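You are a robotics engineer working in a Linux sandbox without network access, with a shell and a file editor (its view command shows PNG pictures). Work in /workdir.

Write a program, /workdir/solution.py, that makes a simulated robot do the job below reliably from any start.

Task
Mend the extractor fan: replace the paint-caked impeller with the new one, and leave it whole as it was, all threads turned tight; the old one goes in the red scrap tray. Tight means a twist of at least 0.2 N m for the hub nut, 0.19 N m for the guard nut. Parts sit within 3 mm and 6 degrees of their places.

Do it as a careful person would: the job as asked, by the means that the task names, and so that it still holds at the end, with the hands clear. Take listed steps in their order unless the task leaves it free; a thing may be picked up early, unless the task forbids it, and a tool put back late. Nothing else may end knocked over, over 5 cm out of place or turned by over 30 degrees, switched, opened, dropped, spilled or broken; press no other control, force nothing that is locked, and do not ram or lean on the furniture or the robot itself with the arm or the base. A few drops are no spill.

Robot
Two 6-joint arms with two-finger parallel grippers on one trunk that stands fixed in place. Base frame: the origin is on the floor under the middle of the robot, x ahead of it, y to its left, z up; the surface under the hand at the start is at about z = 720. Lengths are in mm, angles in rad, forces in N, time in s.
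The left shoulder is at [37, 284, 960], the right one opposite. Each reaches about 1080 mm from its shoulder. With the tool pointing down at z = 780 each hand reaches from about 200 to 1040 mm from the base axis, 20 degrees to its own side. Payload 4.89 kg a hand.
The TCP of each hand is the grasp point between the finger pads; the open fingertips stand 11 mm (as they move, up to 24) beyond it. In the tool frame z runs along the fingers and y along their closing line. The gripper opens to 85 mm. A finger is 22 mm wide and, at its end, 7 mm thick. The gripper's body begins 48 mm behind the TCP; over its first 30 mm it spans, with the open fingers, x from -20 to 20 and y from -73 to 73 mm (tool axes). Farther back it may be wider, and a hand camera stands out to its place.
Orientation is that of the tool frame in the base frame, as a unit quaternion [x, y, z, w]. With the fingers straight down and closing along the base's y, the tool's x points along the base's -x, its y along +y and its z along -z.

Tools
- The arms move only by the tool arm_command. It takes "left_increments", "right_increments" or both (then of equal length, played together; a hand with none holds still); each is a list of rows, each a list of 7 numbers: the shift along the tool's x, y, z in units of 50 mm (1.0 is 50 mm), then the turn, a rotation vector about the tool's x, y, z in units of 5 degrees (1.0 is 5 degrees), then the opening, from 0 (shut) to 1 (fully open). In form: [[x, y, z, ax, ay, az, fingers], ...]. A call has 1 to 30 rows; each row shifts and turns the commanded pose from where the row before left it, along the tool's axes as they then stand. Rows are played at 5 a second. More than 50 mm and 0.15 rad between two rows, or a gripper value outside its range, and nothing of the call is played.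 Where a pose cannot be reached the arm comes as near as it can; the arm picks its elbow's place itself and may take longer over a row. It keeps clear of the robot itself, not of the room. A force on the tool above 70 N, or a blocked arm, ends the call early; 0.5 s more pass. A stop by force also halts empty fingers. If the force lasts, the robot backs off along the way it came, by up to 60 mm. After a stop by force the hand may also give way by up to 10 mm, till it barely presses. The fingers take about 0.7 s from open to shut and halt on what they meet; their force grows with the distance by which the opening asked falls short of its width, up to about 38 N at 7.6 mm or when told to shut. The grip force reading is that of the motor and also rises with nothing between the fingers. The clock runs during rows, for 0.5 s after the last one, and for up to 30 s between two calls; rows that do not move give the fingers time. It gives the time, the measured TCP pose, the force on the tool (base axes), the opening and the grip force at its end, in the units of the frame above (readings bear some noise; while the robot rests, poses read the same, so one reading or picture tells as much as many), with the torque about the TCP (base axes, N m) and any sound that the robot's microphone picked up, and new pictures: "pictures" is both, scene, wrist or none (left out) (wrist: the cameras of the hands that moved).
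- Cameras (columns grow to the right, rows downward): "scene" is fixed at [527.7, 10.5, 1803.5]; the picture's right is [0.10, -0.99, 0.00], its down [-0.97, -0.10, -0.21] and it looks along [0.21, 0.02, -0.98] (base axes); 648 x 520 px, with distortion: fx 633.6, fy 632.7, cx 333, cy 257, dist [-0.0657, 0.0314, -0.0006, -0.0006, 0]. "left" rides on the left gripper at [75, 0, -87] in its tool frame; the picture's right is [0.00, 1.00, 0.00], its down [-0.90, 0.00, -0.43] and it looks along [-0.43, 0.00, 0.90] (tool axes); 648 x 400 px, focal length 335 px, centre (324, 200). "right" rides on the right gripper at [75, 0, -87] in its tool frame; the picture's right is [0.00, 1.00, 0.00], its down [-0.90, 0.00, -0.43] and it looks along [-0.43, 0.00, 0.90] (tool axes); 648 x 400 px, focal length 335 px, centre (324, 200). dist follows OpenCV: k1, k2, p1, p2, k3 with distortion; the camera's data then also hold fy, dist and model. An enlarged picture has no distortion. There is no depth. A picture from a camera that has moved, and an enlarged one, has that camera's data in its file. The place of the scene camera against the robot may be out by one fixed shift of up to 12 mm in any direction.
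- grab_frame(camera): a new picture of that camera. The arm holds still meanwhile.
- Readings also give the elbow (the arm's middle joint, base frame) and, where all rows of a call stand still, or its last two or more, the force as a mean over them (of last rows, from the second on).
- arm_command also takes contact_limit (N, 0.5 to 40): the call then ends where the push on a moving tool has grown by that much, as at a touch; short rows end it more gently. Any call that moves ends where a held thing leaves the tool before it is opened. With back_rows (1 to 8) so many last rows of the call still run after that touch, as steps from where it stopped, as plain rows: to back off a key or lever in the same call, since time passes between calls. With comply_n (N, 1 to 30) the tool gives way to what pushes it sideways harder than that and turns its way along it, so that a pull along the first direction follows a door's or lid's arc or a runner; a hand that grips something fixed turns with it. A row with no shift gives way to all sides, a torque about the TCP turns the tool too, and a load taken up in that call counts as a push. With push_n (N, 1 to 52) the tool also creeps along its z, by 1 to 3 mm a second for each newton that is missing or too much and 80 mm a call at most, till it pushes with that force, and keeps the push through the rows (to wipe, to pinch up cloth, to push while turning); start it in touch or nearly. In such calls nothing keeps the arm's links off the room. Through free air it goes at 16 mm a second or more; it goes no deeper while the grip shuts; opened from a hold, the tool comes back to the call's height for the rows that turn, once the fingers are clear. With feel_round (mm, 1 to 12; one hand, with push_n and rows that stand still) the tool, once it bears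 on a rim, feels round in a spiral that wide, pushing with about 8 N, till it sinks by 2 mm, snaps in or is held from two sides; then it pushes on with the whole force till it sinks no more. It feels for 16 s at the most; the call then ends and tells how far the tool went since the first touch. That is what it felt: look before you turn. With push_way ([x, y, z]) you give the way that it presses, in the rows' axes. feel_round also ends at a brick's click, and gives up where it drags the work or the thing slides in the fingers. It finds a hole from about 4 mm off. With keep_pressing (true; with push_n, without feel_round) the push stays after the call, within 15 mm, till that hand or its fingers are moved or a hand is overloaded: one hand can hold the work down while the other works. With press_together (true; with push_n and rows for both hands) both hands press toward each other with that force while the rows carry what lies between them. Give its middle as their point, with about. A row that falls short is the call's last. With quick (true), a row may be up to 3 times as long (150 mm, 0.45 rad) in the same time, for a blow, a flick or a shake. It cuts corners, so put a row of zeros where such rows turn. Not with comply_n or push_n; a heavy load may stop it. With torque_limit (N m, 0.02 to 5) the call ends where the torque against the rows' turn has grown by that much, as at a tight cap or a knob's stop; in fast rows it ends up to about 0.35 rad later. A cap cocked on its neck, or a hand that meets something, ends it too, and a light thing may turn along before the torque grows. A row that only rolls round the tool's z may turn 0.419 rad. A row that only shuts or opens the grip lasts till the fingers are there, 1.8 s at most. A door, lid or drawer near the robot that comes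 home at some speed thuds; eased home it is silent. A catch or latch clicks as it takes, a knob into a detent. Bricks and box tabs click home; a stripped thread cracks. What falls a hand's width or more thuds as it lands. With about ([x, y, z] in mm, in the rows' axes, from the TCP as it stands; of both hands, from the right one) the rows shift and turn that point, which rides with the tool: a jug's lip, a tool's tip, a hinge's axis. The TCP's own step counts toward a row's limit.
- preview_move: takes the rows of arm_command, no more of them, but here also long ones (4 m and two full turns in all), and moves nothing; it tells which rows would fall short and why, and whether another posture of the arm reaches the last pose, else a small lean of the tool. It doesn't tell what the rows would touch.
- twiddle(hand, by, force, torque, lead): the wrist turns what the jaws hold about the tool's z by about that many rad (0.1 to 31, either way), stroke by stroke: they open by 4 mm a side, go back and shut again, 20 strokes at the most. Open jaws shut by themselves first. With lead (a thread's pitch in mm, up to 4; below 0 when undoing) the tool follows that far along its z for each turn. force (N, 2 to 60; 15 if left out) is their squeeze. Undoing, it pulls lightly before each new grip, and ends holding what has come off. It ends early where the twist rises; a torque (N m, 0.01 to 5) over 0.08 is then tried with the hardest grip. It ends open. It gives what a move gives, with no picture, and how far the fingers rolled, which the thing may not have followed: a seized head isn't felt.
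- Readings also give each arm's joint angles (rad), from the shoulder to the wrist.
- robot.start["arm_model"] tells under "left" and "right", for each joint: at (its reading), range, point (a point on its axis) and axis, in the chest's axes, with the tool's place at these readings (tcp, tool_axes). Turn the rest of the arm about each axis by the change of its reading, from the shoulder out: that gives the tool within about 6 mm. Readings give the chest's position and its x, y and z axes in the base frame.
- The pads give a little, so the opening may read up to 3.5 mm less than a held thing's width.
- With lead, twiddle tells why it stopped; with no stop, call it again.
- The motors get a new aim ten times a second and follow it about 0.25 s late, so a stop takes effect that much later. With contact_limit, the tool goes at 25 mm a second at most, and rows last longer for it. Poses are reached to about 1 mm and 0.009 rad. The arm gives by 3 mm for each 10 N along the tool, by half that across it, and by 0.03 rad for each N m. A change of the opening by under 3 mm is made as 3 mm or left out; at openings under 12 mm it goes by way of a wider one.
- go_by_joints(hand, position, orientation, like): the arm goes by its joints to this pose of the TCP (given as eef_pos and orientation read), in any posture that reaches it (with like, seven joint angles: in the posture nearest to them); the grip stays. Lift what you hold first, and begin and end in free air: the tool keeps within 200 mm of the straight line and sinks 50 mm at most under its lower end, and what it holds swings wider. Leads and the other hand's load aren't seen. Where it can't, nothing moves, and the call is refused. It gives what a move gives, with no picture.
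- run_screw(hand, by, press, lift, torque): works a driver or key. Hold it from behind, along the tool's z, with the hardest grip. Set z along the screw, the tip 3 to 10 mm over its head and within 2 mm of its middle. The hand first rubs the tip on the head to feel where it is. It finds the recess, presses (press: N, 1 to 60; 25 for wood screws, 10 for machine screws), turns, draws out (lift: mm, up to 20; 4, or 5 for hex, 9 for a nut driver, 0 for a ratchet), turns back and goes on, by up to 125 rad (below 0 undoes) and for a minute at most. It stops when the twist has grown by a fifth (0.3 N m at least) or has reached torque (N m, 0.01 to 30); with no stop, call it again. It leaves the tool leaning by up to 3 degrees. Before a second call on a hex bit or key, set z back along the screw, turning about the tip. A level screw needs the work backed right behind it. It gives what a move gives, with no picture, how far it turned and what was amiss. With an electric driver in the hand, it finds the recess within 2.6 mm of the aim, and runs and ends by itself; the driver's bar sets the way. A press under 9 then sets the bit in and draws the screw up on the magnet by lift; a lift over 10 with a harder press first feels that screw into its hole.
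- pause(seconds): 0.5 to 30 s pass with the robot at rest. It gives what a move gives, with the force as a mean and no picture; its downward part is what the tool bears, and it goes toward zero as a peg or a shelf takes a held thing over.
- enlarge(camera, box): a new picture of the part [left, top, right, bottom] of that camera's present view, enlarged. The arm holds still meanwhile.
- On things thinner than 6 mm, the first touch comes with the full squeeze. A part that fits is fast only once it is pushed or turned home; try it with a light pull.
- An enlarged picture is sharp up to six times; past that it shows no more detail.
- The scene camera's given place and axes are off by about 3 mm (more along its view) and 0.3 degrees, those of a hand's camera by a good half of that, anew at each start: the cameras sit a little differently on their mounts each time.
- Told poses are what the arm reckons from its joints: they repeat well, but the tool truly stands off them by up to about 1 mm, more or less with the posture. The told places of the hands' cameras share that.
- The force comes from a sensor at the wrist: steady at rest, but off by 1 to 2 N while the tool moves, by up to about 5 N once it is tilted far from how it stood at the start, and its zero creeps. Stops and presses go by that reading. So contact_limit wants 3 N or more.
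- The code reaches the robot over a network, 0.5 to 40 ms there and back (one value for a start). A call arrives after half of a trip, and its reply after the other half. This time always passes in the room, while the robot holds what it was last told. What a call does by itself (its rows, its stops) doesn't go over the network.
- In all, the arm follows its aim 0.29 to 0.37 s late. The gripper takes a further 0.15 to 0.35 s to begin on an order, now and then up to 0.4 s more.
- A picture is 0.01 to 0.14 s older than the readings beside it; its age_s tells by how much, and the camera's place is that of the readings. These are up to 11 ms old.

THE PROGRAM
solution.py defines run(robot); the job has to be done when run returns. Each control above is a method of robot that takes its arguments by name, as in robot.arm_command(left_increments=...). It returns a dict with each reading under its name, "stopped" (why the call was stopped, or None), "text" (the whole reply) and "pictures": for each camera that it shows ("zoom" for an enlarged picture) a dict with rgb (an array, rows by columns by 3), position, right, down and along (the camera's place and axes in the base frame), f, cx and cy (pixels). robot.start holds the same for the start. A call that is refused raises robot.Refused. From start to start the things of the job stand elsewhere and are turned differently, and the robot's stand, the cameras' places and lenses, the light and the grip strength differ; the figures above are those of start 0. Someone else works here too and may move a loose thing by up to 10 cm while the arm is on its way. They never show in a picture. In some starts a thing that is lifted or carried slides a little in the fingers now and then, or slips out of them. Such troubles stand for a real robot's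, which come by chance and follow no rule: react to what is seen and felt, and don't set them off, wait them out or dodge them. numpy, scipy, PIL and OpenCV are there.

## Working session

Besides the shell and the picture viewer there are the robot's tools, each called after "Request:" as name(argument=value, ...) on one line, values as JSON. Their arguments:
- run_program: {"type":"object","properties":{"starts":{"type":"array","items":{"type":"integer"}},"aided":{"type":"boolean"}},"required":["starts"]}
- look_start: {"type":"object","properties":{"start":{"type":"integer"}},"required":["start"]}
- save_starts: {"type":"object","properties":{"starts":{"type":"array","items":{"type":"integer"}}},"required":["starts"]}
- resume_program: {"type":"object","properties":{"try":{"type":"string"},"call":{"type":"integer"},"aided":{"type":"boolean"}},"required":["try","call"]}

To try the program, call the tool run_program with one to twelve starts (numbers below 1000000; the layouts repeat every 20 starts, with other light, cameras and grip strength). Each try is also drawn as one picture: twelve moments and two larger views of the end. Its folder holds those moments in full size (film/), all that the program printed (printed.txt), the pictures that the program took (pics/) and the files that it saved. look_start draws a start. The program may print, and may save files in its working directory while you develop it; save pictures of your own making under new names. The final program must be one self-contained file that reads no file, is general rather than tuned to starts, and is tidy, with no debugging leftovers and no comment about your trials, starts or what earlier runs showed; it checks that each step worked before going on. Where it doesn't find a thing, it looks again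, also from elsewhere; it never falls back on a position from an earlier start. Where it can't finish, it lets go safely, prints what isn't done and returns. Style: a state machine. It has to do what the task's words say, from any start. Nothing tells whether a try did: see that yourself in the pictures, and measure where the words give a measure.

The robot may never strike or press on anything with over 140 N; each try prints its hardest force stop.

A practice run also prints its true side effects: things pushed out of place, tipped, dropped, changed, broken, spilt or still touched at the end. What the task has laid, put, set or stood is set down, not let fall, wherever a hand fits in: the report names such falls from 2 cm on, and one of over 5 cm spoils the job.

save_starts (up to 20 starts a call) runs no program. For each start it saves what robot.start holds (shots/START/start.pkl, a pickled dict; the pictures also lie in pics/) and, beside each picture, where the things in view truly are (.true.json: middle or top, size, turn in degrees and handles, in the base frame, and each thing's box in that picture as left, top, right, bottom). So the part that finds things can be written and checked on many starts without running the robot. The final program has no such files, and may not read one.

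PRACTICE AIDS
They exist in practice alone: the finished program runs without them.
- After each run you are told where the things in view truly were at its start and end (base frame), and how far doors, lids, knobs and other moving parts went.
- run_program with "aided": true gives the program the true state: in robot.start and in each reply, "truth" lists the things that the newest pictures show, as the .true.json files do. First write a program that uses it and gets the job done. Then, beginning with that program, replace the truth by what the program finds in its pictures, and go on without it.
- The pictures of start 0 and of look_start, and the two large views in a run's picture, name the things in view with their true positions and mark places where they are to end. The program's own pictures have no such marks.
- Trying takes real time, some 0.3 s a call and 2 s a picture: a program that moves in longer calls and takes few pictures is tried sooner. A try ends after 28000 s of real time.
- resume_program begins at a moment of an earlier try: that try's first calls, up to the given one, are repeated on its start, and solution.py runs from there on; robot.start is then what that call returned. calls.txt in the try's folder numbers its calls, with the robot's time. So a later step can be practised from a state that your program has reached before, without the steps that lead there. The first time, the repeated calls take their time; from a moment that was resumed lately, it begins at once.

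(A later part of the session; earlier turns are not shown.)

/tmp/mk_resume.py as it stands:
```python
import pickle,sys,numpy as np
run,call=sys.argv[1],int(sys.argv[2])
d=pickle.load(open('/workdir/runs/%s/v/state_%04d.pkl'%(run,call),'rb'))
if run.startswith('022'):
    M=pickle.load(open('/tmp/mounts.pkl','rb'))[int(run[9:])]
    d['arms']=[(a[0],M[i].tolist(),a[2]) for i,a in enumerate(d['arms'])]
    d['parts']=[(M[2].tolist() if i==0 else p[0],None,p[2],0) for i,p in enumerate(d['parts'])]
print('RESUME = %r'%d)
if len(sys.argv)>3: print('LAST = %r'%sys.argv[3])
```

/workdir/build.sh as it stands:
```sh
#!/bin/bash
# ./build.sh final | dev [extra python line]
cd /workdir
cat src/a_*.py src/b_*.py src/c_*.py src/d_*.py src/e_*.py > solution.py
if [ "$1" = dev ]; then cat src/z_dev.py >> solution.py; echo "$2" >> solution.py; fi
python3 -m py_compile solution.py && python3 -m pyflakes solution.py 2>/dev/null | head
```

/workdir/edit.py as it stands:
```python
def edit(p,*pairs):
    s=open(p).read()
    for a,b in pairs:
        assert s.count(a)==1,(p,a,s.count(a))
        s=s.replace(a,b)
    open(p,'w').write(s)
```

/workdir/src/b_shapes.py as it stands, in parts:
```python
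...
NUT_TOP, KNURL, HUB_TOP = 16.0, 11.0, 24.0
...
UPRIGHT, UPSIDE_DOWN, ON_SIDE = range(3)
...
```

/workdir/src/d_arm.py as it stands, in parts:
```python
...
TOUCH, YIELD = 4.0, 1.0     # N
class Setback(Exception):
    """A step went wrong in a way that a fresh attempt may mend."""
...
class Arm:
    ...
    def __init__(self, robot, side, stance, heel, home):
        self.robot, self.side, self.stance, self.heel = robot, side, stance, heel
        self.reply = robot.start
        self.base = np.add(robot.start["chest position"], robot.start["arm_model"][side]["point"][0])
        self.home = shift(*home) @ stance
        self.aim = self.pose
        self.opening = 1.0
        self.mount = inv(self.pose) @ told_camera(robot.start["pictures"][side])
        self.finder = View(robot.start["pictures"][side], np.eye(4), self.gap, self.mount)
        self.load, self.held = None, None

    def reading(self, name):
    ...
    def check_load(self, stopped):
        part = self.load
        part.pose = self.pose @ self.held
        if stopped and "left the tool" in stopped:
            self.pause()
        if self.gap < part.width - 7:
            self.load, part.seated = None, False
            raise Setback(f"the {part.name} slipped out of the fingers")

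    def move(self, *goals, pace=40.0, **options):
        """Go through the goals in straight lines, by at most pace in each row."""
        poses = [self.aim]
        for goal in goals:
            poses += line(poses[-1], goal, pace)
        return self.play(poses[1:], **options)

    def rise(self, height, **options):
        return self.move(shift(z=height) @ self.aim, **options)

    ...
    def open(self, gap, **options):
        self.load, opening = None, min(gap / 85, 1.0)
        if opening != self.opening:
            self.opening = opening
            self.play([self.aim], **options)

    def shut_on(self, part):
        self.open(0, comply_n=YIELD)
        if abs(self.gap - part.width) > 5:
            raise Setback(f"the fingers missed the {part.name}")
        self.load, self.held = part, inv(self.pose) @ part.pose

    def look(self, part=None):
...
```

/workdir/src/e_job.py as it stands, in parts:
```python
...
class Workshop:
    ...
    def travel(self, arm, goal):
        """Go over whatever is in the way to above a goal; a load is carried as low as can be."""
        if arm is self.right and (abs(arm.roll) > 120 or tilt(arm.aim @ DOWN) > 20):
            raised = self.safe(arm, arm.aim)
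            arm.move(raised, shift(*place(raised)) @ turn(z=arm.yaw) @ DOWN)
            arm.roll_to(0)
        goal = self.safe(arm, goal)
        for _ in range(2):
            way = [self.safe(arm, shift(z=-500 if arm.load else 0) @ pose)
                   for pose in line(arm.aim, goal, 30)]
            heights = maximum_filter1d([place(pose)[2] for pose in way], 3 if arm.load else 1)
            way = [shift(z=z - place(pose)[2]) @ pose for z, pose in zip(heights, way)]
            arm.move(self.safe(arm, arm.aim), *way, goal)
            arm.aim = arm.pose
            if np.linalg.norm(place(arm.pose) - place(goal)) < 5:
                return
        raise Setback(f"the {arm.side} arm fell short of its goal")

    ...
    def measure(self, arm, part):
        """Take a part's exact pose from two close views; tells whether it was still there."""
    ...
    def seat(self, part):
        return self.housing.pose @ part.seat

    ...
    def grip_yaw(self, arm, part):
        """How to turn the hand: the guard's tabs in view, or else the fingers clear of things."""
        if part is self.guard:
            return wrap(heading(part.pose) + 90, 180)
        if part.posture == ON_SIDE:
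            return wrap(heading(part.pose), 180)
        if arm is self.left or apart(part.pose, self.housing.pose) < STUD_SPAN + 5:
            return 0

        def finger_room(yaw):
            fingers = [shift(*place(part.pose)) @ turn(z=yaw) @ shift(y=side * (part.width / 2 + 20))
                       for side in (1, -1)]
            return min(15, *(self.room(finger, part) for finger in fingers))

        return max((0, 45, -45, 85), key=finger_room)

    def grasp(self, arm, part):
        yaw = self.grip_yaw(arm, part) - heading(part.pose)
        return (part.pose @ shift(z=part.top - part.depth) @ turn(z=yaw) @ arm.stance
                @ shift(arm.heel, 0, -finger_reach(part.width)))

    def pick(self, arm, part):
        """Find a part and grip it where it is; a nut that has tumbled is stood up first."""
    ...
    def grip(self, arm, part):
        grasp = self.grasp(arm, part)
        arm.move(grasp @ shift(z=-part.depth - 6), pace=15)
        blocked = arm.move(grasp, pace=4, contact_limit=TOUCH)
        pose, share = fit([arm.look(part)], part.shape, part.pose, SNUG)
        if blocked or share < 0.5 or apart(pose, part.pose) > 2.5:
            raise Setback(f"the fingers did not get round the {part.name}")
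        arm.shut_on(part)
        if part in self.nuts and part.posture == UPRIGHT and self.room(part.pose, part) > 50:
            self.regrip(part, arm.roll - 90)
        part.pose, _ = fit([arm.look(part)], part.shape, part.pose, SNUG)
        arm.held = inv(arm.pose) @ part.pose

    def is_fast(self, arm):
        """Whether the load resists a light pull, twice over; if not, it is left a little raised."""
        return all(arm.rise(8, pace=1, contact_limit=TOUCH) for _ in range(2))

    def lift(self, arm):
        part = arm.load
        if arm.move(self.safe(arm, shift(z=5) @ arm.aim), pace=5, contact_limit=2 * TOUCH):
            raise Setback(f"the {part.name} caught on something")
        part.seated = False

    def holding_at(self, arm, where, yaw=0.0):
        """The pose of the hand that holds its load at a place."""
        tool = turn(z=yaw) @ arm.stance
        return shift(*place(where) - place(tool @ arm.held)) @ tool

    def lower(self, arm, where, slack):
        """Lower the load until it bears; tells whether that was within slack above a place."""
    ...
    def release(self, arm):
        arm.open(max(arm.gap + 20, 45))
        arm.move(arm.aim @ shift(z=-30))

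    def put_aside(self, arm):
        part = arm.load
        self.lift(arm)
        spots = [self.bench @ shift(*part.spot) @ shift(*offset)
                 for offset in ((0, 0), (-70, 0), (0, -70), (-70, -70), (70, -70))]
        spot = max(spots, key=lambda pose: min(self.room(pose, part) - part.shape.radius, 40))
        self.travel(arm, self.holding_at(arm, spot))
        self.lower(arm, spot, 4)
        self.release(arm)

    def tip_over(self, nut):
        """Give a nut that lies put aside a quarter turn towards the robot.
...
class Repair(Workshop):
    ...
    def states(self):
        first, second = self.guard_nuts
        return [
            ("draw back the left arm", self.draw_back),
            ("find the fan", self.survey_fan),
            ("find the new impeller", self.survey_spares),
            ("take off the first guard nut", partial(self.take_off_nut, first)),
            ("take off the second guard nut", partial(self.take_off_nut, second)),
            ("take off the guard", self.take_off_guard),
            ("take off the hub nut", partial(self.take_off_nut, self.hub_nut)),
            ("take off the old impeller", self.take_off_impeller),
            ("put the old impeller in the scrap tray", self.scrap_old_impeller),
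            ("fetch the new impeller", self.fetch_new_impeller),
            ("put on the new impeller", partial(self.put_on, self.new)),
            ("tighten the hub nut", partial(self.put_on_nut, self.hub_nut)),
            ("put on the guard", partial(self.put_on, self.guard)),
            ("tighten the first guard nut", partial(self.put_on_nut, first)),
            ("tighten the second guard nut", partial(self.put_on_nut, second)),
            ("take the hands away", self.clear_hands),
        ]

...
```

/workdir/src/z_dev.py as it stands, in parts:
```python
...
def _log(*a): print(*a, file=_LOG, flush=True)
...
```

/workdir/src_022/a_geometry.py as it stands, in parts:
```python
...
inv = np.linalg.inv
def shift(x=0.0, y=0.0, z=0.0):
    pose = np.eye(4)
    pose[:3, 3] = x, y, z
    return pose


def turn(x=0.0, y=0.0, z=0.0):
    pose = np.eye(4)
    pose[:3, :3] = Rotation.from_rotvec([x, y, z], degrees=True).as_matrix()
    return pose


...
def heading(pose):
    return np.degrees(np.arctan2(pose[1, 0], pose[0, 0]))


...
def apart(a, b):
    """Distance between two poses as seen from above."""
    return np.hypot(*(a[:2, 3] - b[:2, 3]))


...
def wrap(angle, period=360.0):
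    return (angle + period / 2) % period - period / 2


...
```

```bash
cd /workdir && grep -v "settle<\|search\|open<\|roll_to<tr" runs/025_start49/log.txt | cut -c1-215 | sed -n 33,150p
```

```text
  #555 r tip_over<_exp              t=856.9 n10 [ 522.3 -334.1  742.8] e [-0.6  0.7 -0.3] [-0.2  0.3 -0. ] F [-2.9, 4.7, 0.4] Tz 0.59 gap 45.2 j6 -2 
            T guard nut0 (506.0, -334.0, 728.0, 22.0, 1)
  #557 r tip_over<_exp              t=862.9 n16 [ 491.3 -333.8  759.5] e [-0.4  0.3 -0.7] [ 0.2 -0.1 -0.1] F [1.2, -2.2, 1.7] Tz 0.19 gap 23.9 j6 -8 
            T guard nut0 (506.0, -334.0, 744.0, 91.0, 90)
  #558 r tip_over<_exp              t=865.2 n13 [ 492.2 -334.2  747.8] e [ 0.5 -0.1 12.6] [ 0.2 -0.1 -0.1] F [0.7, -1.8, 2.9] Tz 0.19 gap 23.9 j6 -8 stopped in row 9 (right hand): the force on the tool changed by as
            T guard nut0 (507.0, -334.0, 732.0, 91.0, 90)
  #560 r release<tip_over           t=867.4 n1 [ 477.2 -334.   773.3] e [-0.   0.2 -0.5] [-0. -0. -0.] F [0.8, -1.7, 1.5] Tz 0.12 gap 45.2 j6 -8 
  #562 r travel<measure             t=869.9 n5 [ 477.4 -334.3  773.9] e [ 0.2 -0.1  0.1] [-0.1  0.1  0.1] F [-0.6, 0.4, 0.3] Tz 0.02 gap 45.2 j6 -6 
  #564 r travel<measure             t=874.1 n13 [ 506.8 -334.6  804.8] e [-0.   0.2  0.1] [-0.2  0.  -0.1] F [-0.5, 0.4, -0.3] Tz 0.0 gap 45.2 j6 -86 
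  #567 r measure<_exp               t=877.8 n10 [ 506.9 -334.6  804.9] e [0.1 0.2 0.2] [-0.1  0.1  0.2] F [-0.4, -0.2, 0.5] Tz 0.01 gap 45.2 j6 -6 
      fit identify<measure GUARD_NUT[0] v [6, 7] [ 503.5  -334.68  723.55    1.93    0.  ] d [-0.23 -0.97  1.12] stray 1.50 share 0.65
      fit identify<measure GUARD_NUT[1] v [6, 7] [ 509.17 -330.82  718.48    6.05   -0.2 ] d [0.93 0.28 1.51] stray 1.79 share 0.66
      fit identify<measure GUARD_NUT[2] v [6, 7] [ 504.68 -334.51  719.66    2.03 -179.73] d [-0.1  -0.37 -0.08] stray 0.59 share 0.94
  #570 r grip<_exp                  t=880.7 n3 [ 505.  -334.6  765.1] e [ 0.3 -0.1 -0.4] [-0.1  0.1  0.1] F [-0.3, 0.4, 0.5] Tz 0.03 gap 45.2 j6 -7 
  #571 r grip<_exp                  t=882.2 n4 [ 505.  -334.6  749.7] e [ 0.3 -0.1  0. ] [-0.1  0.1  0.1] F [-0.7, 0.4, 0.1] Tz 0.01 gap 45.2 j6 -7 
      fit grip<_exp GUARD_NUT[2] v [8] [ 504.99 -334.26  719.67    0.02 -179.43] d [0.32 0.25 0.  ] stray 0.47 share 0.82
            T guard nut0 (507.0, -335.0, 732.0, 90.0, 90)
      fit grip<_exp GUARD_NUT[2] v [9] [ 505.07 -334.45  719.69    0.01  179.45] d [0.39 0.06 0.03] stray 0.60 share 0.96
  #577 r lift<_exp                  t=887.3 n4 [ 504.5 -334.5  767.8] e [-0.4  0.1 -0. ] [ 0. -0.  0.] F [-0.3, 0.8, -0.6] Tz -0.02 gap 23.9 j6 -7 
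            T guard nut0 (507.0, -335.0, 750.0, 90.0, 90)
  #578 r travel<_exp                t=889.8 n9 [ 651.  -264.5  786.6] e [-0.8  0.3  0. ] [ 0.3 -0.1  0. ] F [-0.8, -0.7, 0.1] Tz -0.01 gap 23.9 j6 -53 
            T guard nut0 (652.0, -263.0, 769.0, 146.0, 90)
  #579 r lower<_exp                 t=893.8 n21 [ 650.8 -264.5  757.6] e [-0.2  0.  11.8] [-0. -0.  0.] F [0.2, 0.1, 0.6] Tz 0.02 gap 23.9 j6 -53 stopped in row 17 (right hand): the force on the tool changed by as m
            T guard nut0 (652.0, -263.0, 740.0, 146.0, 90)
            T guard nut0 (652.0, -263.0, 740.0, 145.0, 90)
  #581 r release<_exp               t=895.9 n1 [ 651.3 -265.   787.8] e [ 0.6 -0.3  0.2] [-0. -0.  0.] F [-0.4, 0.1, -0.7] Tz 0.0 gap 44.7 j6 -53 
  #582 r _exp<g                     t=897.2 n3 [ 651.3 -265.   867.3] e [ 0.6 -0.3 -0.3] [0. 0. 0.] F [-0.8, 0.1, 0.1] Tz 0.01 gap 44.7 j6 -53 
== LOST
  #583 r travel<find                t=899.7 n9 [ 548.1 -194.4  905.7] e [ 1.  -0.4 -0. ] [-0.2  0.2  0.2] F [-0.4, -0.2, -0.5] Tz 0.0 gap 44.7 j6 10 
      fit recognise<find GUARD_NUT[0] v [10] [ 542.05 -151.04  732.42    5.49  -85.73] d [-2.16 -1.42  8.71] stray 9.56 share 0.70
      fit recognise<find GUARD_NUT[1] v [10] [ 545.41 -148.82  724.45    1.59  -85.86] d [0.6  0.2  0.73] stray 0.97 share 0.51
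      fit recognise<find GUARD_NUT[2] v [10] [ 540.37 -152.4   727.75   10.63 -142.74] d [-1.73 -1.67  4.04] stray 5.58 share 0.90
      fit recognise<find GUARD_NUT[2] v [10] [ 540.37 -152.4   727.75   10.61 -142.74] d [-1.73 -1.66  4.04] stray 5.57 share 0.90
      fit recognise<find GUARD_NUT[2] v [10] [ 653.5  -265.73  723.29    1.42 -125.76] d [ 0.09 -0.25 -0.42] stray 1.00 share 0.99
  #588 r travel<measure             t=908.6 n12 [ 655.5 -265.6  855.9] e [-0.1 -0.3  0.2] [-0.  0.  0.] F [-0.9, 0.2, 0.1] Tz 0.01 gap 46.0 j6 -78 
  #591 r measure<find               t=912.5 n11 [ 655.3 -265.4  855.8] e [-0.3 -0.1  0.1] [ 0.  -0.1 -0.3] F [-0.5, 0.3, 0.3] Tz 0.0 gap 46.0 j6 2 
      fit identify<measure GUARD_NUT[0] v [11, 12] [ 649.75 -267.66  731.71   12.42 -126.16] d [-0.93 -4.51  0.15] stray 4.61 share 0.63
      fit identify<measure GUARD_NUT[1] v [11, 12] [ 649.83 -265.89  735.38   11.   -125.71] d [-1.49 -1.85 -1.77] stray 2.96 share 0.70
      fit identify<measure GUARD_NUT[2] v [11, 12] [ 650.58 -264.82  727.58    1.49 -125.58] d [-0.29 -0.23 -0.58] stray 0.90 share 0.87
  #594 r grip<_exp                  t=916.2 n7 [ 650.4 -264.4  773.6] e [-0.2  0.4  0.2] [ 0.1  0.1 -0.3] F [-0.4, 0.3, 0.9] Tz 0.03 gap 46.0 j6 -52 
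  #595 r grip<_exp                  t=917.6 n4 [ 650.7 -264.3  757.6] e [0.1 0.5 0. ] [ 0.2 -0.  -0.4] F [-0.6, 1.0, 0.2] Tz 0.01 gap 46.0 j6 -52 
      fit grip<_exp GUARD_NUT[2] v [13] [ 651.15 -264.68  727.59    0.01 -125.53] d [0.57 0.15 0.01] stray 0.60 share 0.76
            T guard nut0 (652.0, -262.0, 740.0, 145.0, 90)
      fit grip<_exp GUARD_NUT[2] v [14] [ 650.56 -264.16  727.6     0.   -126.63] d [-0.02  0.67  0.02] stray 0.91 share 0.93
  #601 r lift<_exp                  t=923.2 n6 [ 650.6 -264.1  786.2] e [-0.2  0.2 -0.6] [ 0.  0. -0.] F [-1.0, 0.4, -0.5] Tz -0.01 gap 23.9 j6 -52 
            T guard nut0 (652.0, -262.0, 768.0, 145.0, 90)
  #602 r travel<_exp                t=927.5 n18 [ 561.8 -294.7  767.6] e [ 0.2 -0.1 -0.4] [ 0.1 -0.3  0.2] F [0.0, 0.4, 1.1] Tz 0.02 gap 23.9 j6 69 
            T guard nut0 (562.0, -297.0, 750.0, 21.0, 90)
  #603 r lower<_exp                 t=930.2 n11 [ 561.8 -295.   750.1] e [ 0.  -0.3  4.1] [-0.1  0.1  0.2] F [-0.3, 0.6, 1.8] Tz 0.04 gap 23.9 j6 69 stopped in row 11 (right hand): the force on the tool changed by a
            T guard nut0 (562.0, -297.0, 732.0, 21.0, 90)
  #605 r release<_exp               t=932.4 n1 [ 561.6 -294.9  780.1] e [-0.1  0.1  0. ] [ 0.1 -0.1  0. ] F [-0.4, 0.8, -0.3] Tz -0.02 gap 44.7 j6 69 
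  #606 r _exp<g                     t=933.6 n3 [ 561.6 -295.1  859.8] e [-0.1 -0.1 -0.3] [ 0.1 -0.1  0. ] F [-1.5, -0.8, -0.5] Tz 0.02 gap 44.7 j6 69 
== LOST
  #607 r travel<find                t=936.5 n11 [ 458.8 -224.9  905.6] e [ 0.4  0.  -0.1] [ 0.1  0.1 -0.1] F [0.0, -0.4, 0.3] Tz 0.04 gap 44.7 j6 8 
      fit recognise<find GUARD_NUT[2] v [15] [ 538.   -152.7   724.29    6.98   30.39] d [-2.63 -1.99  0.57] stray 3.59 share 1.00
      fit recognise<find GUARD_NUT[2] v [15] [ 538.01 -152.67  724.37    5.29 -149.4 ] d [-1.93 -1.28  0.66] stray 2.67 share 0.91
      fit recognise<find GUARD_NUT[1] v [15] [ 543.02 -149.97  725.27    0.33  149.73] d [-0.66 -0.06  1.56] stray 1.69 share 0.54
      fit recognise<find GUARD_NUT[1] v [15] [ 543.02 -149.97  725.27    0.33  149.73] d [-0.66 -0.06  1.56] stray 1.69 share 0.54
      fit recognise<find GUARD_NUT[2] v [15] [ 561.   -295.85  718.32    8.32  109.62] d [ 2.5  -2.22 -5.39] stray 8.58 share 1.00
            T guard nut1 (508.0, -464.0, 728.0, 135.0, 0)
  #612 r travel<measure             t=945.6 n13 [ 571.4 -289.3  802.5] e [ 0.2 -0.3  0.1] [0.  0.  0.1] F [-1.1, 0.8, 0.9] Tz 0.05 gap 46.0 j6 -78 
  #615 r measure<find               t=949.6 n11 [ 571.  -288.6  802.4] e [-0.2  0.4 -0. ] [ 0.  -0.2 -0.1] F [-0.8, 0.7, -0.4] Tz 0.03 gap 46.0 j6 2 
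      fit identify<measure GUARD_NUT[0] v [16, 17] [ 563.68 -294.26  717.87    3.72  109.6 ] d [ 1.38 -0.05  0.3 ] stray 1.42 share 0.77
      fit identify<measure GUARD_NUT[1] v [16, 17] [ 561.33 -295.73  726.51    4.56  110.46] d [0.33 1.29 0.23] stray 1.35 share 0.72
      fit identify<measure GUARD_NUT[2] v [16, 17] [ 561.57 -294.2   718.77    1.94  111.46] d [-0.33  0.38 -0.29] stray 0.89 share 0.87
  #618 r grip<_exp                  t=953.6 n9 [ 561.2 -294.   764.9] e [-0.4  0.2  0.3] [ 0.3 -0.  -0.3] F [-0.4, 0.3, 0.0] Tz 0.04 gap 46.0 j6 68 
  #619 r grip<_exp                  t=955.0 n4 [ 561.3 -293.8  748.7] e [-0.3  0.4 -0.1] [ 0.3  0.1 -0.1] F [-0.8, 0.7, 0.6] Tz 0.01 gap 46.0 j6 68 
      fit grip<_exp GUARD_NUT[2] v [18] [ 562.18 -295.34  718.85    0.03  111.99] d [ 0.61 -1.14  0.08] stray 1.43 share 0.77
      fit grip<_exp GUARD_NUT[2] v [19] [ 561.79 -295.67  718.8     0.01  111.22] d [ 0.22 -1.47  0.04] stray 1.55 share 0.86
  #625 r lift<_exp                  t=960.8 n4 [ 561.2 -293.9  767.5] e [-0.1 -0.1 -0.1] [ 0. -0.  0.] F [-0.4, 0.2, -0.6] Tz 0.0 gap 23.9 j6 68 
            T guard nut0 (562.0, -297.0, 751.0, 21.0, 90)
  #626 r travel<_exp                t=966.1 n23 [ 671.3 -126.2  886.4] e [ 0.1  0.3 -0.6] [-0.3 -0.2 -0.1] F [-0.7, 0.4, -0.1] Tz 0.01 gap 23.9 j6 -65 
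            T guard nut0 (672.0, -123.0, 870.0, 170.0, 90)
  #628 r lower<_exp                 t=978.4 n71 [ 671.9 -126.8  781.9] e [ 0.6 -0.6 36.3] [-0. -0. -0.] F [-0.7, 0.8, 0.3] Tz 0.01 gap 23.9 j6 -65 stopped in row 25 (right hand): the force on the tool changed by as 
            T guard nut0 (672.0, -123.0, 765.0, 170.0, 90)
  #629 r lower<_exp                 t=979.7 n19 [ 671.7 -126.9  781.6] e [-0.2 -0.1 36. ] [-0.  -0.2 -0.1] F [-3.5, -0.7, 2.5] Tz 0.0 gap 23.9 j6 -65 stopped in row 4 (right hand): the force on the tool changed by a
            T guard nut0 (670.0, -123.0, 740.0, -10.0, 90)
  #631 r release<_exp               t=982.1 n1 [ 671.2 -126.9  811.5] e [-0.3 -0.1 -0.1] [ 0.   0.2 -0.1] F [-1.2, -0.3, -0.1] Tz 0.01 gap 45.2 j6 -65 
  #632 r _exp<g                     t=983.4 n3 [ 671.4 -127.3  891.3] e [-0.1 -0.5 -0.3] [ 0.   0.2 -0.1] F [-0.4, 0.2, -1.5] Tz 0.0 gap 45.2 j6 -65 
== LOST
  #633 r travel<find                t=986.5 n12 [569.1 -54.8 906.2] e [0.4 0.2 0.5] [0.2 0.3 0.1] F [-0.3, -0.2, 0.7] Tz 0.01 gap 45.2 j6 23 
      fit recognise<find GUARD_NUT[0] v [20] [ 544.28 -144.83  721.41   13.7   -60.17] d [-0.56  1.95 -2.3 ] stray 3.27 share 0.72
      fit recognise<find GUARD_NUT[0] v [20] [ 544.28 -144.83  721.41   13.7   -60.17] d [-0.56  1.95 -2.3 ] stray 3.27 share 0.72
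      fit recognise<find GUARD_NUT[2] v [20] [ 542.97 -143.45  724.94    8.1   121.07] d [-0.84  0.85  1.23] stray 2.97 share 0.91
      fit recognise<find GUARD_NUT[2] v [20] [ 543.6  -144.08  726.11    8.72  -66.76] d [-0.89  2.28  2.4 ] stray 4.31 share 0.62
      fit recognise<find GUARD_NUT[1] v [20] [ 544.86 -148.1   724.14    1.98  -60.36] d [ 0.02 -0.72  0.43] stray 0.83 share 0.50
      fit recognise<find GUARD_NUT[2] v [20] [ 673.75 -126.1   722.99    2.13  -98.92] d [ 0.77  0.34 -0.72] stray 1.50 share 0.88
  #638 r travel<measure             t=995.4 n12 [ 671.9 -129.6  882. ] e [-0.5 -0.7 -0.1] [-0.3 -0.1  0.1] F [-1.4, -0.3, 0.0] Tz 0.02 gap 46.0 j6 -67 
  #641 r measure<find               t=999.4 n11 [ 672.5 -128.7  882.1] e [0.1 0.2 0. ] [ 0.  -0.1 -0.3] F [-0.5, 0.2, 0.7] Tz 0.01 gap 46.0 j6 14 
      fit identify<measure GUARD_NUT[0] v [21, 22] [ 670.33 -125.17  725.44    6.13  -99.03] d [ 2.59  0.16 -2.59] stray 3.67 share 0.68
      fit identify<measure GUARD_NUT[1] v [21, 22] [ 668.88 -123.82  730.37    6.65  -98.63] d [-1.05 -1.59  1.62] stray 2.50 share 0.65
      fit identify<measure GUARD_NUT[2] v [21, 22] [ 669.98 -126.23  727.44    1.8  -101.16] d [-0.16 -0.63  0.02] stray 0.98 share 0.88
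== STAND UP
  #644 r travel<measure             t=1002.2 n3 [ 670.6 -125.3  882. ] e [ 0.6  0.9 -0.1] [-0.1  0.1 -0.1] F [-0.1, -0.8, -0.3] Tz 0.03 gap 46.0 j6 16 
  #647 r measure<pick               t=1006.1 n11 [ 669.9 -126.2  882.6] e [-0.1  0.   0.5] [-0.1 -0.1 -0. ] F [-0.7, 0.4, 0.7] Tz 0.0 gap 46.0 j6 -65 
      fit identify<measure GUARD_NUT[0] v [23, 24] [ 668.43 -126.56  730.43    2.22 -101.13] d [ 0.45  0.3  -2.72] stray 2.94 share 0.72
      fit identify<measure GUARD_NUT[1] v [23, 24] [ 668.84 -125.28  731.38    1.59 -101.34] d [ 0.55 -0.06 -1.94] stray 2.15 share 0.78
      fit identify<measure GUARD_NUT[2] v [23, 24] [ 669.85 -125.83  726.61    1.61 -101.34] d [-0.14 -0.29 -0.83] stray 1.18 share 0.85
  #650 r grip<pick                  t=1009.9 n8 [ 670.8 -125.9  783.4] e [ 1.  -0.1 11. ] [ 0.2 -2.1 -0.2] F [-7.2, -2.9, 24.0] Tz -0.02 gap 46.3 j6 -64 
  #651 r grip<pick                  t=1010.9 n4 [ 670.2 -125.9  782.1] e [ 0.4 -0.1 25.5] [ 0.3 -3.  -0.4] F [-3.4, -1.4, 1.3] Tz -0.03 gap 45.5 j6 -64 stopped in row 2 (right hand): the force on the tool changed by
      fit grip<pick GUARD_NUT[2] v [25] [ 670.03 -124.7   726.68    0.05 -101.44] d [0.19 1.13 0.07] stray 1.19 share 0.93
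!! SETBACK tighten the hub nut : Setback('the fingers did not get round the first guard nut')
            T new impeller (774.0, -97.0, 768.0, -161.0, 0)
            T fan housing (778.0, -95.0, 770.0, -89.0, 0)
  #655 r release<recover            t=1014.4 n1 [ 669.5 -126.2  812.4] e [ 0.9 -0.2  0.3] [-0.   0.7 -0.1] F [-2.1, -1.4, -1.1] Tz -0.04 gap 66.0 j6 -64 
            T new impeller (775.0, -97.0, 768.0, -161.0, 0)
== STATE tighten the hub nut call 655 real 141
  #657 r travel<measure             t=1018.9 n13 [ 672.  -125.9  882.7] e [ 2.2 -0.1  0.6] [ 0.   0.7 -0. ] F [-0.1, -0.2, -0.3] Tz 0.02 gap 46.0 j6 16 
  #660 r measure<pick               t=1022.9 n11 [ 670.3 -126.3  882.5] e [ 0.5 -0.5  0.4] [-0.1  0.2  0.1] F [0.2, -0.2, -0.2] Tz 0.01 gap 46.0 j6 -64 
      fit identify<measure GUARD_NUT[0] v [26, 27] [ 668.74 -127.06  730.06    2.51 -101.32] d [-0.76 -1.37  4.62] stray 4.88 share 0.75
      fit identify<measure GUARD_NUT[1] v [26, 27] [ 670.18 -123.58  725.95    6.45 -101.44] d [ 0.92 -1.88  0.84] stray 2.25 share 0.78
      fit identify<measure GUARD_NUT[2] v [26, 27] [ 669.9  -125.96  726.54    1.47 -101.14] d [-0.09  0.03 -1.09] stray 1.46 share 0.88
  #663 r grip<pick                  t=1026.7 n8 [ 671.1 -125.7  782.1] e [1.2 0.3 9.8] [ 0. -2.  0.] F [-5.0, -0.9, 21.1] Tz -0.1 gap 46.0 j6 -64 
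  #664 r grip<pick                  t=1027.7 n4 [ 671.  -125.9  781.3] e [ 1.1  0.1 24.8] [-0.  -2.7 -0.1] F [-1.6, -1.0, 1.2] Tz -0.01 gap 45.5 j6 -64 stopped in row 2 (right hand): the force on the tool changed by
      fit grip<pick GUARD_NUT[2] v [28] [ 669.95 -124.58  726.57    0.02 -101.34] d [0.05 1.38 0.04] stray 1.43 share 0.81
!! SETBACK tighten the hub nut : Setback('the fingers did not get round the first guard nut')
  #668 r release<recover            t=1031.1 n1 [ 669.7 -126.6  810.8] e [ 0.1 -0.7 -0.5] [-0.   0.4 -0.3] F [-2.6, -2.1, -0.6] Tz -0.12 gap 65.5 j6 -64 
            T new impeller (776.0, -97.0, 768.0, -161.0, 0)
```

```bash
cd /workdir && python3 - <<'E'
exec(open('/workdir/edit.py').read())
edit('src/d_arm.py',
('''        if self.gap < part.width - 7:
''','''        if self.gap < self.span - 7:
'''),
('''        self.load, self.held = None, None
''','''        self.load, self.held, self.span = None, None, None
'''),
('''        if abs(self.gap - part.width) > 5:
            raise Setback(f"the fingers missed the {part.name}")
        self.load, self.held = part, inv(self.pose) @ part.pose
''','''        narrowest = NUT_TOP if part.posture == ON_SIDE else part.width
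        if not narrowest - 5 < self.gap < part.width + 5:
            raise Setback(f"the fingers missed the {part.name}")
        self.load, self.held, self.span = part, inv(self.pose) @ part.pose, self.gap
'''))
edit('src/e_job.py',
('''        if part.posture == ON_SIDE:
            return wrap(heading(part.pose), 180)
''',''),
('''        return max((0, 45, -45, 85), key=finger_room)
''','''        if part.posture == ON_SIDE:
            return max(wrap(heading(part.pose) + np.array([0, 90]), 180), key=finger_room)
        return max((0, 45, -45, 85), key=finger_room)
'''),
('''        grasp = self.grasp(arm, part)
        arm.move(grasp @ shift(z=-part.depth - 6), pace=15)
        blocked = arm.move(grasp, pace=4, contact_limit=TOUCH)
''','''        blocked = arm.move(self.grasp(arm, part), pace=4, contact_limit=TOUCH)
'''),
('''        self.travel(arm, self.holding_at(arm, spot))
        self.lower(arm, spot, 4)
''','''        yaw = wrap(-heading(arm.stance @ arm.held), 180) if part.posture == ON_SIDE else 0
        self.travel(arm, self.holding_at(arm, spot, yaw))
        self.lower(arm, spot, 4)
'''),
('''            for _ in range(2):
                with suppress(Setback, refusal):
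                    part = arm.load
                    if part and not (apart(part.pose, self.seat(part)) < 5 and self.is_fast(arm)):
                        self.put_aside(arm)
                    break
            if apart(arm.aim, arm.home) > 10:
                with suppress(Setback, refusal):
                    self.release(arm)
''','''            for _ in range(3):
                with suppress(Setback, refusal):
                    part = arm.load
                    if part and not (apart(part.pose, self.seat(part)) < 5 and self.is_fast(arm)):
                        self.put_aside(arm)
                    elif apart(arm.aim, arm.home) > 10:
                        self.release(arm)
                    break
'''),
('''            ("take the hands away", self.clear_hands),
''','''            ("take the hands away", self.clear_hands),
'''))
E
cat > exp/e3.py <<'E'
def _exp(self):
    arm, nut = self.right, self.guard_nuts[0]
    self.pick(arm, nut); self.put_aside(arm); self.tip_over(nut)
    assert self.measure(arm, nut)
    self.grip(arm, nut); self.put_aside(arm)
    assert self.measure(arm, nut)
    arm.move(self.grasp(arm, nut) @ shift(z=-50) @ turn(z=90)); arm.rise(-50, pace=4); arm.shut_on(nut); self.lift(arm)
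    at = self.bench @ shift(-105, -30)
    self.travel(arm, self.holding_at(arm, at, 10)); self.lower(arm, at, 4); self.release(arm)
    arm.rise(80)
    _log('== STAND UP')
    self.pick(arm, nut); self.put_aside(arm)
_states0 = lambda self: [('tighten the hub nut', partial(_exp, self))]
ATTEMPTS = 1
E
./build.sh dev "$(python3 /tmp/mk_resume.py 022_start49 530; cat exp/e3.py)"
```

```text
(no output)
```

Request:
resume_program(try="022_start49", call=530, aided=true)

```text
start 49: the program ran to its end; ended at 976 s after 90 calls; force stops 0; side effects: none; picture: runs/026_start49/film.png
truly, at the start (base frame, mm): new impeller middle [589.0, 271.0, 737.0], turned -140.0 degrees; fan guard middle [775.0, -95.0, 811.0], turned -90.0 degrees; hub nut middle [775.0, -95.0, 788.0], turned -90.0 degrees; guard nut middle [775.0, -9.0, 813.0], turned -90.0 degrees; guard nut middle [775.0, -181.0, 813.0], turned -90.0 degrees; paint-caked impeller middle [775.0, -98.0, 768.0], turned -90.0 degrees; fan scrap top [853.0, 251.0, 732.0], turned -90.0 degrees; red scrap tray middle [853.0, 251.0, 743.0], turned -90.0 degrees; fan housing middle [775.0, -95.0, 770.0], turned -90.0 degrees; extractor fan board middle [775.0, -95.0, 724.0], turned -90.0 degrees
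truly, at the end (base frame, mm): new impeller middle [771.0, -96.0, 768.0], turned -162.0 degrees; fan guard middle [775.0, -385.0, 737.0], turned -90.0 degrees; hub nut middle [546.0, -149.0, 728.0], turned 90.0 degrees; guard nut middle [515.0, -312.0, 728.0], turned 173.0 degrees; guard nut middle [508.0, -464.0, 728.0], turned 135.0 degrees; paint-caked impeller middle [852.0, 247.0, 744.0], turned -90.0 degrees; fan scrap top [853.0, 251.0, 732.0], turned -90.0 degrees; red scrap tray middle [853.0, 251.0, 743.0], turned -90.0 degrees
While trying to tighten the hub nut: the first guard nut slipped out of the fingers.
Not done: tighten the hub nut.
```

```bash
cd /workdir && grep -v "settle<\|search\|open<\|roll_to<tr" runs/026_start49/log.txt | cut -c1-215 | sed -n '55,170p'
```

```text
  #579 r release<put_aside          t=896.1 n1 [ 506.4 -334.6  779.1] e [-0.5  0.1 -0.4] [0. 0. 0.] F [-0.4, -0.6, -0.3] Tz 0.01 gap 44.7 j6 -6 
  #581 r travel<measure             t=900.0 n12 [ 506.4 -334.6  804.6] e [-0.9 -0.1 -0.2] [-0.  -0.1  0.3] F [-0.1, -0.4, -0.2] Tz 0.01 gap 44.7 j6 -86 
  #584 r measure<_exp               t=904.0 n11 [ 507.9 -333.8  804.7] e [ 0.6  0.7 -0.1] [ 0.   0.2 -0.1] F [-0.5, 0.6, 0.3] Tz 0.0 gap 44.7 j6 -6 
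      fit identify<measure GUARD_NUT[0] v [10, 11] [ 506.44 -334.36  722.64    2.69  179.58] d [ 0.5  -0.35  0.21] stray 0.64 share 0.69
      fit identify<measure GUARD_NUT[1] v [10, 11] [ 510.54 -333.55  717.69    6.32  179.58] d [ 0.73 -0.96 -0.48] stray 1.30 share 0.70
      fit identify<measure GUARD_NUT[2] v [10, 11] [ 506.81 -334.8   719.61    2.65 -179.69] d [-0.35 -0.39  0.54] stray 1.16 share 0.87
  #587 r _exp<g                     t=908.4 n12 [ 509.2 -331.3  799.8] e [0.8 0.2 0.3] [-0.1  0.5 -0. ] F [0.2, 0.1, 0.3] Tz 0.03 gap 44.7 j6 85 
  #588 r _exp<g                     t=911.7 n13 [ 508.6 -330.7  749.8] e [0.2 0.8 0.3] [-0.1  0.5  0.1] F [-0.5, 0.6, 0.3] Tz 0.01 gap 44.7 j6 85 
            T guard nut0 (508.0, -334.0, 732.0, 87.0, 89)
  #590 r lift<_exp                  t=914.7 n4 [ 508.9 -331.2  767.5] e [ 0.4 -0.5 -0.5] [-0. -0. -0.] F [0.2, -0.6, -0.2] Tz 0.0 gap 16.1 j6 85 
            T guard nut0 (508.0, -335.0, 750.0, 87.0, 89)
  #591 r travel<_exp                t=919.0 n18 [ 669.3 -124.6  888.1] e [ 0.4 -0.4  0.7] [-0.1 -0.2 -0.2] F [-0.9, -0.4, 0.4] Tz 0.01 gap 16.1 j6 5 
            T guard nut0 (672.0, -124.0, 871.0, -170.0, 90)
  #594 r lower<_exp                 t=934.6 n72 [ 669.8 -124.9  757.7] e [ 0.5 -0.3 11.7] [ 0.  -0.  -0.1] F [-0.7, 0.6, 0.2] Tz 0.02 gap 16.1 j6 5 stopped in row 8 (right hand): the force on the tool changed by as 
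            T guard nut0 (672.0, -124.0, 740.0, -170.0, 90)
  #596 r release<_exp               t=936.7 n1 [ 669.4 -124.9  787.4] e [-0.3 -0.  -0.3] [ 0.  -0.1  0.1] F [-0.9, 1.0, -0.3] Tz 0.01 gap 45.5 j6 5 
  #597 r _exp<g                     t=938.0 n3 [ 669.6 -125.3  867.3] e [-0.1 -0.4 -0.4] [ 0.  -0.1  0. ] F [-0.6, 0.4, -0.7] Tz 0.01 gap 45.5 j6 5 
== STAND UP
  #599 r travel<measure             t=942.2 n13 [ 673.2 -126.1  881.6] e [ 0.4 -0.2 -0.5] [-0.3 -0.   0.1] F [-0.7, -0.3, 0.0] Tz 0.01 gap 45.5 j6 85 
  #602 r measure<pick               t=945.9 n10 [ 673.2 -126.3  883. ] e [ 0.4 -0.4  0.9] [ 0.3  0.1 -0.1] F [-0.4, 0.4, 0.2] Tz 0.0 gap 45.5 j6 5 
      fit identify<measure GUARD_NUT[0] v [12, 13] [ 672.58 -125.28  725.97    5.42  -80.59] d [ 1.88  0.69 -0.17] stray 2.01 share 0.69
      fit identify<measure GUARD_NUT[1] v [12, 13] [ 671.07 -126.38  726.82    0.59  -80.89] d [-0.17  0.58  0.59] stray 0.84 share 0.71
      fit identify<measure GUARD_NUT[2] v [12, 13] [ 672.85 -126.48  727.76    1.51  -80.21] d [0.23 0.27 1.08] stray 1.45 share 0.85
  #606 r grip<pick                  t=955.0 n32 [ 673.2 -125.5  758.2] e [0.3 1.  0.4] [ 0.5 -0.1 -0.1] F [-0.8, 0.4, 0.3] Tz 0.01 gap 45.5 j6 5 
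      fit grip<pick GUARD_NUT[2] v [14] [ 672.94 -126.8   727.77    0.02  -79.78] d [ 0.09 -0.31  0.02] stray 0.42 share 0.90
            T guard nut0 (672.0, -125.0, 740.0, -169.0, 91)
      fit grip<pick GUARD_NUT[2] v [15] [ 673.22 -127.64  727.78    0.01  -81.07] d [ 0.37 -1.16  0.02] stray 1.42 share 0.93
  #612 r lift<put_aside             t=964.6 n26 [ 672.5 -126.5  887.4] e [-0.7 -0.9 -0.1] [-0. -0. -0.] F [-0.8, -0.3, 0.1] Tz 0.01 gap 16.1 j6 4 
            T guard nut0 (671.0, -126.0, 870.0, -169.0, 91)
  #614 r travel<put_aside           t=969.7 n18 [ 509.  -336.1  768.1] e [ 0.  -1.2 -0. ] [-0.1  0.1 -0.1] F [0.1, -0.2, 0.6] Tz 0.01 gap 0.0 j6 83 
            T guard nut0 (515.0, -312.0, 728.0, 173.0, 180)
!! SETBACK tighten the hub nut : Setback('the first guard nut slipped out of the fingers')
  #616 r release<recover            t=972.2 n1 [ 509.  -336.2  798.3] e [0.1 0.  0.1] [-0.2  0.1 -0. ] F [-0.3, 0.2, 0.2] Tz 0.0 gap 45.5 j6 83 
  #617 r travel<go_home             t=975.7 n14 [ 559.7 -519.6  949.5] e [-0.3  0.4 -0.5] [ 0.   0.1 -0. ] F [-1.0, 0.5, -0.2] Tz -0.01 gap 45.5 j6 -27 
== END real 149
```

```bash
cd /workdir && ./build.sh dev
```

```text
(no output)
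```

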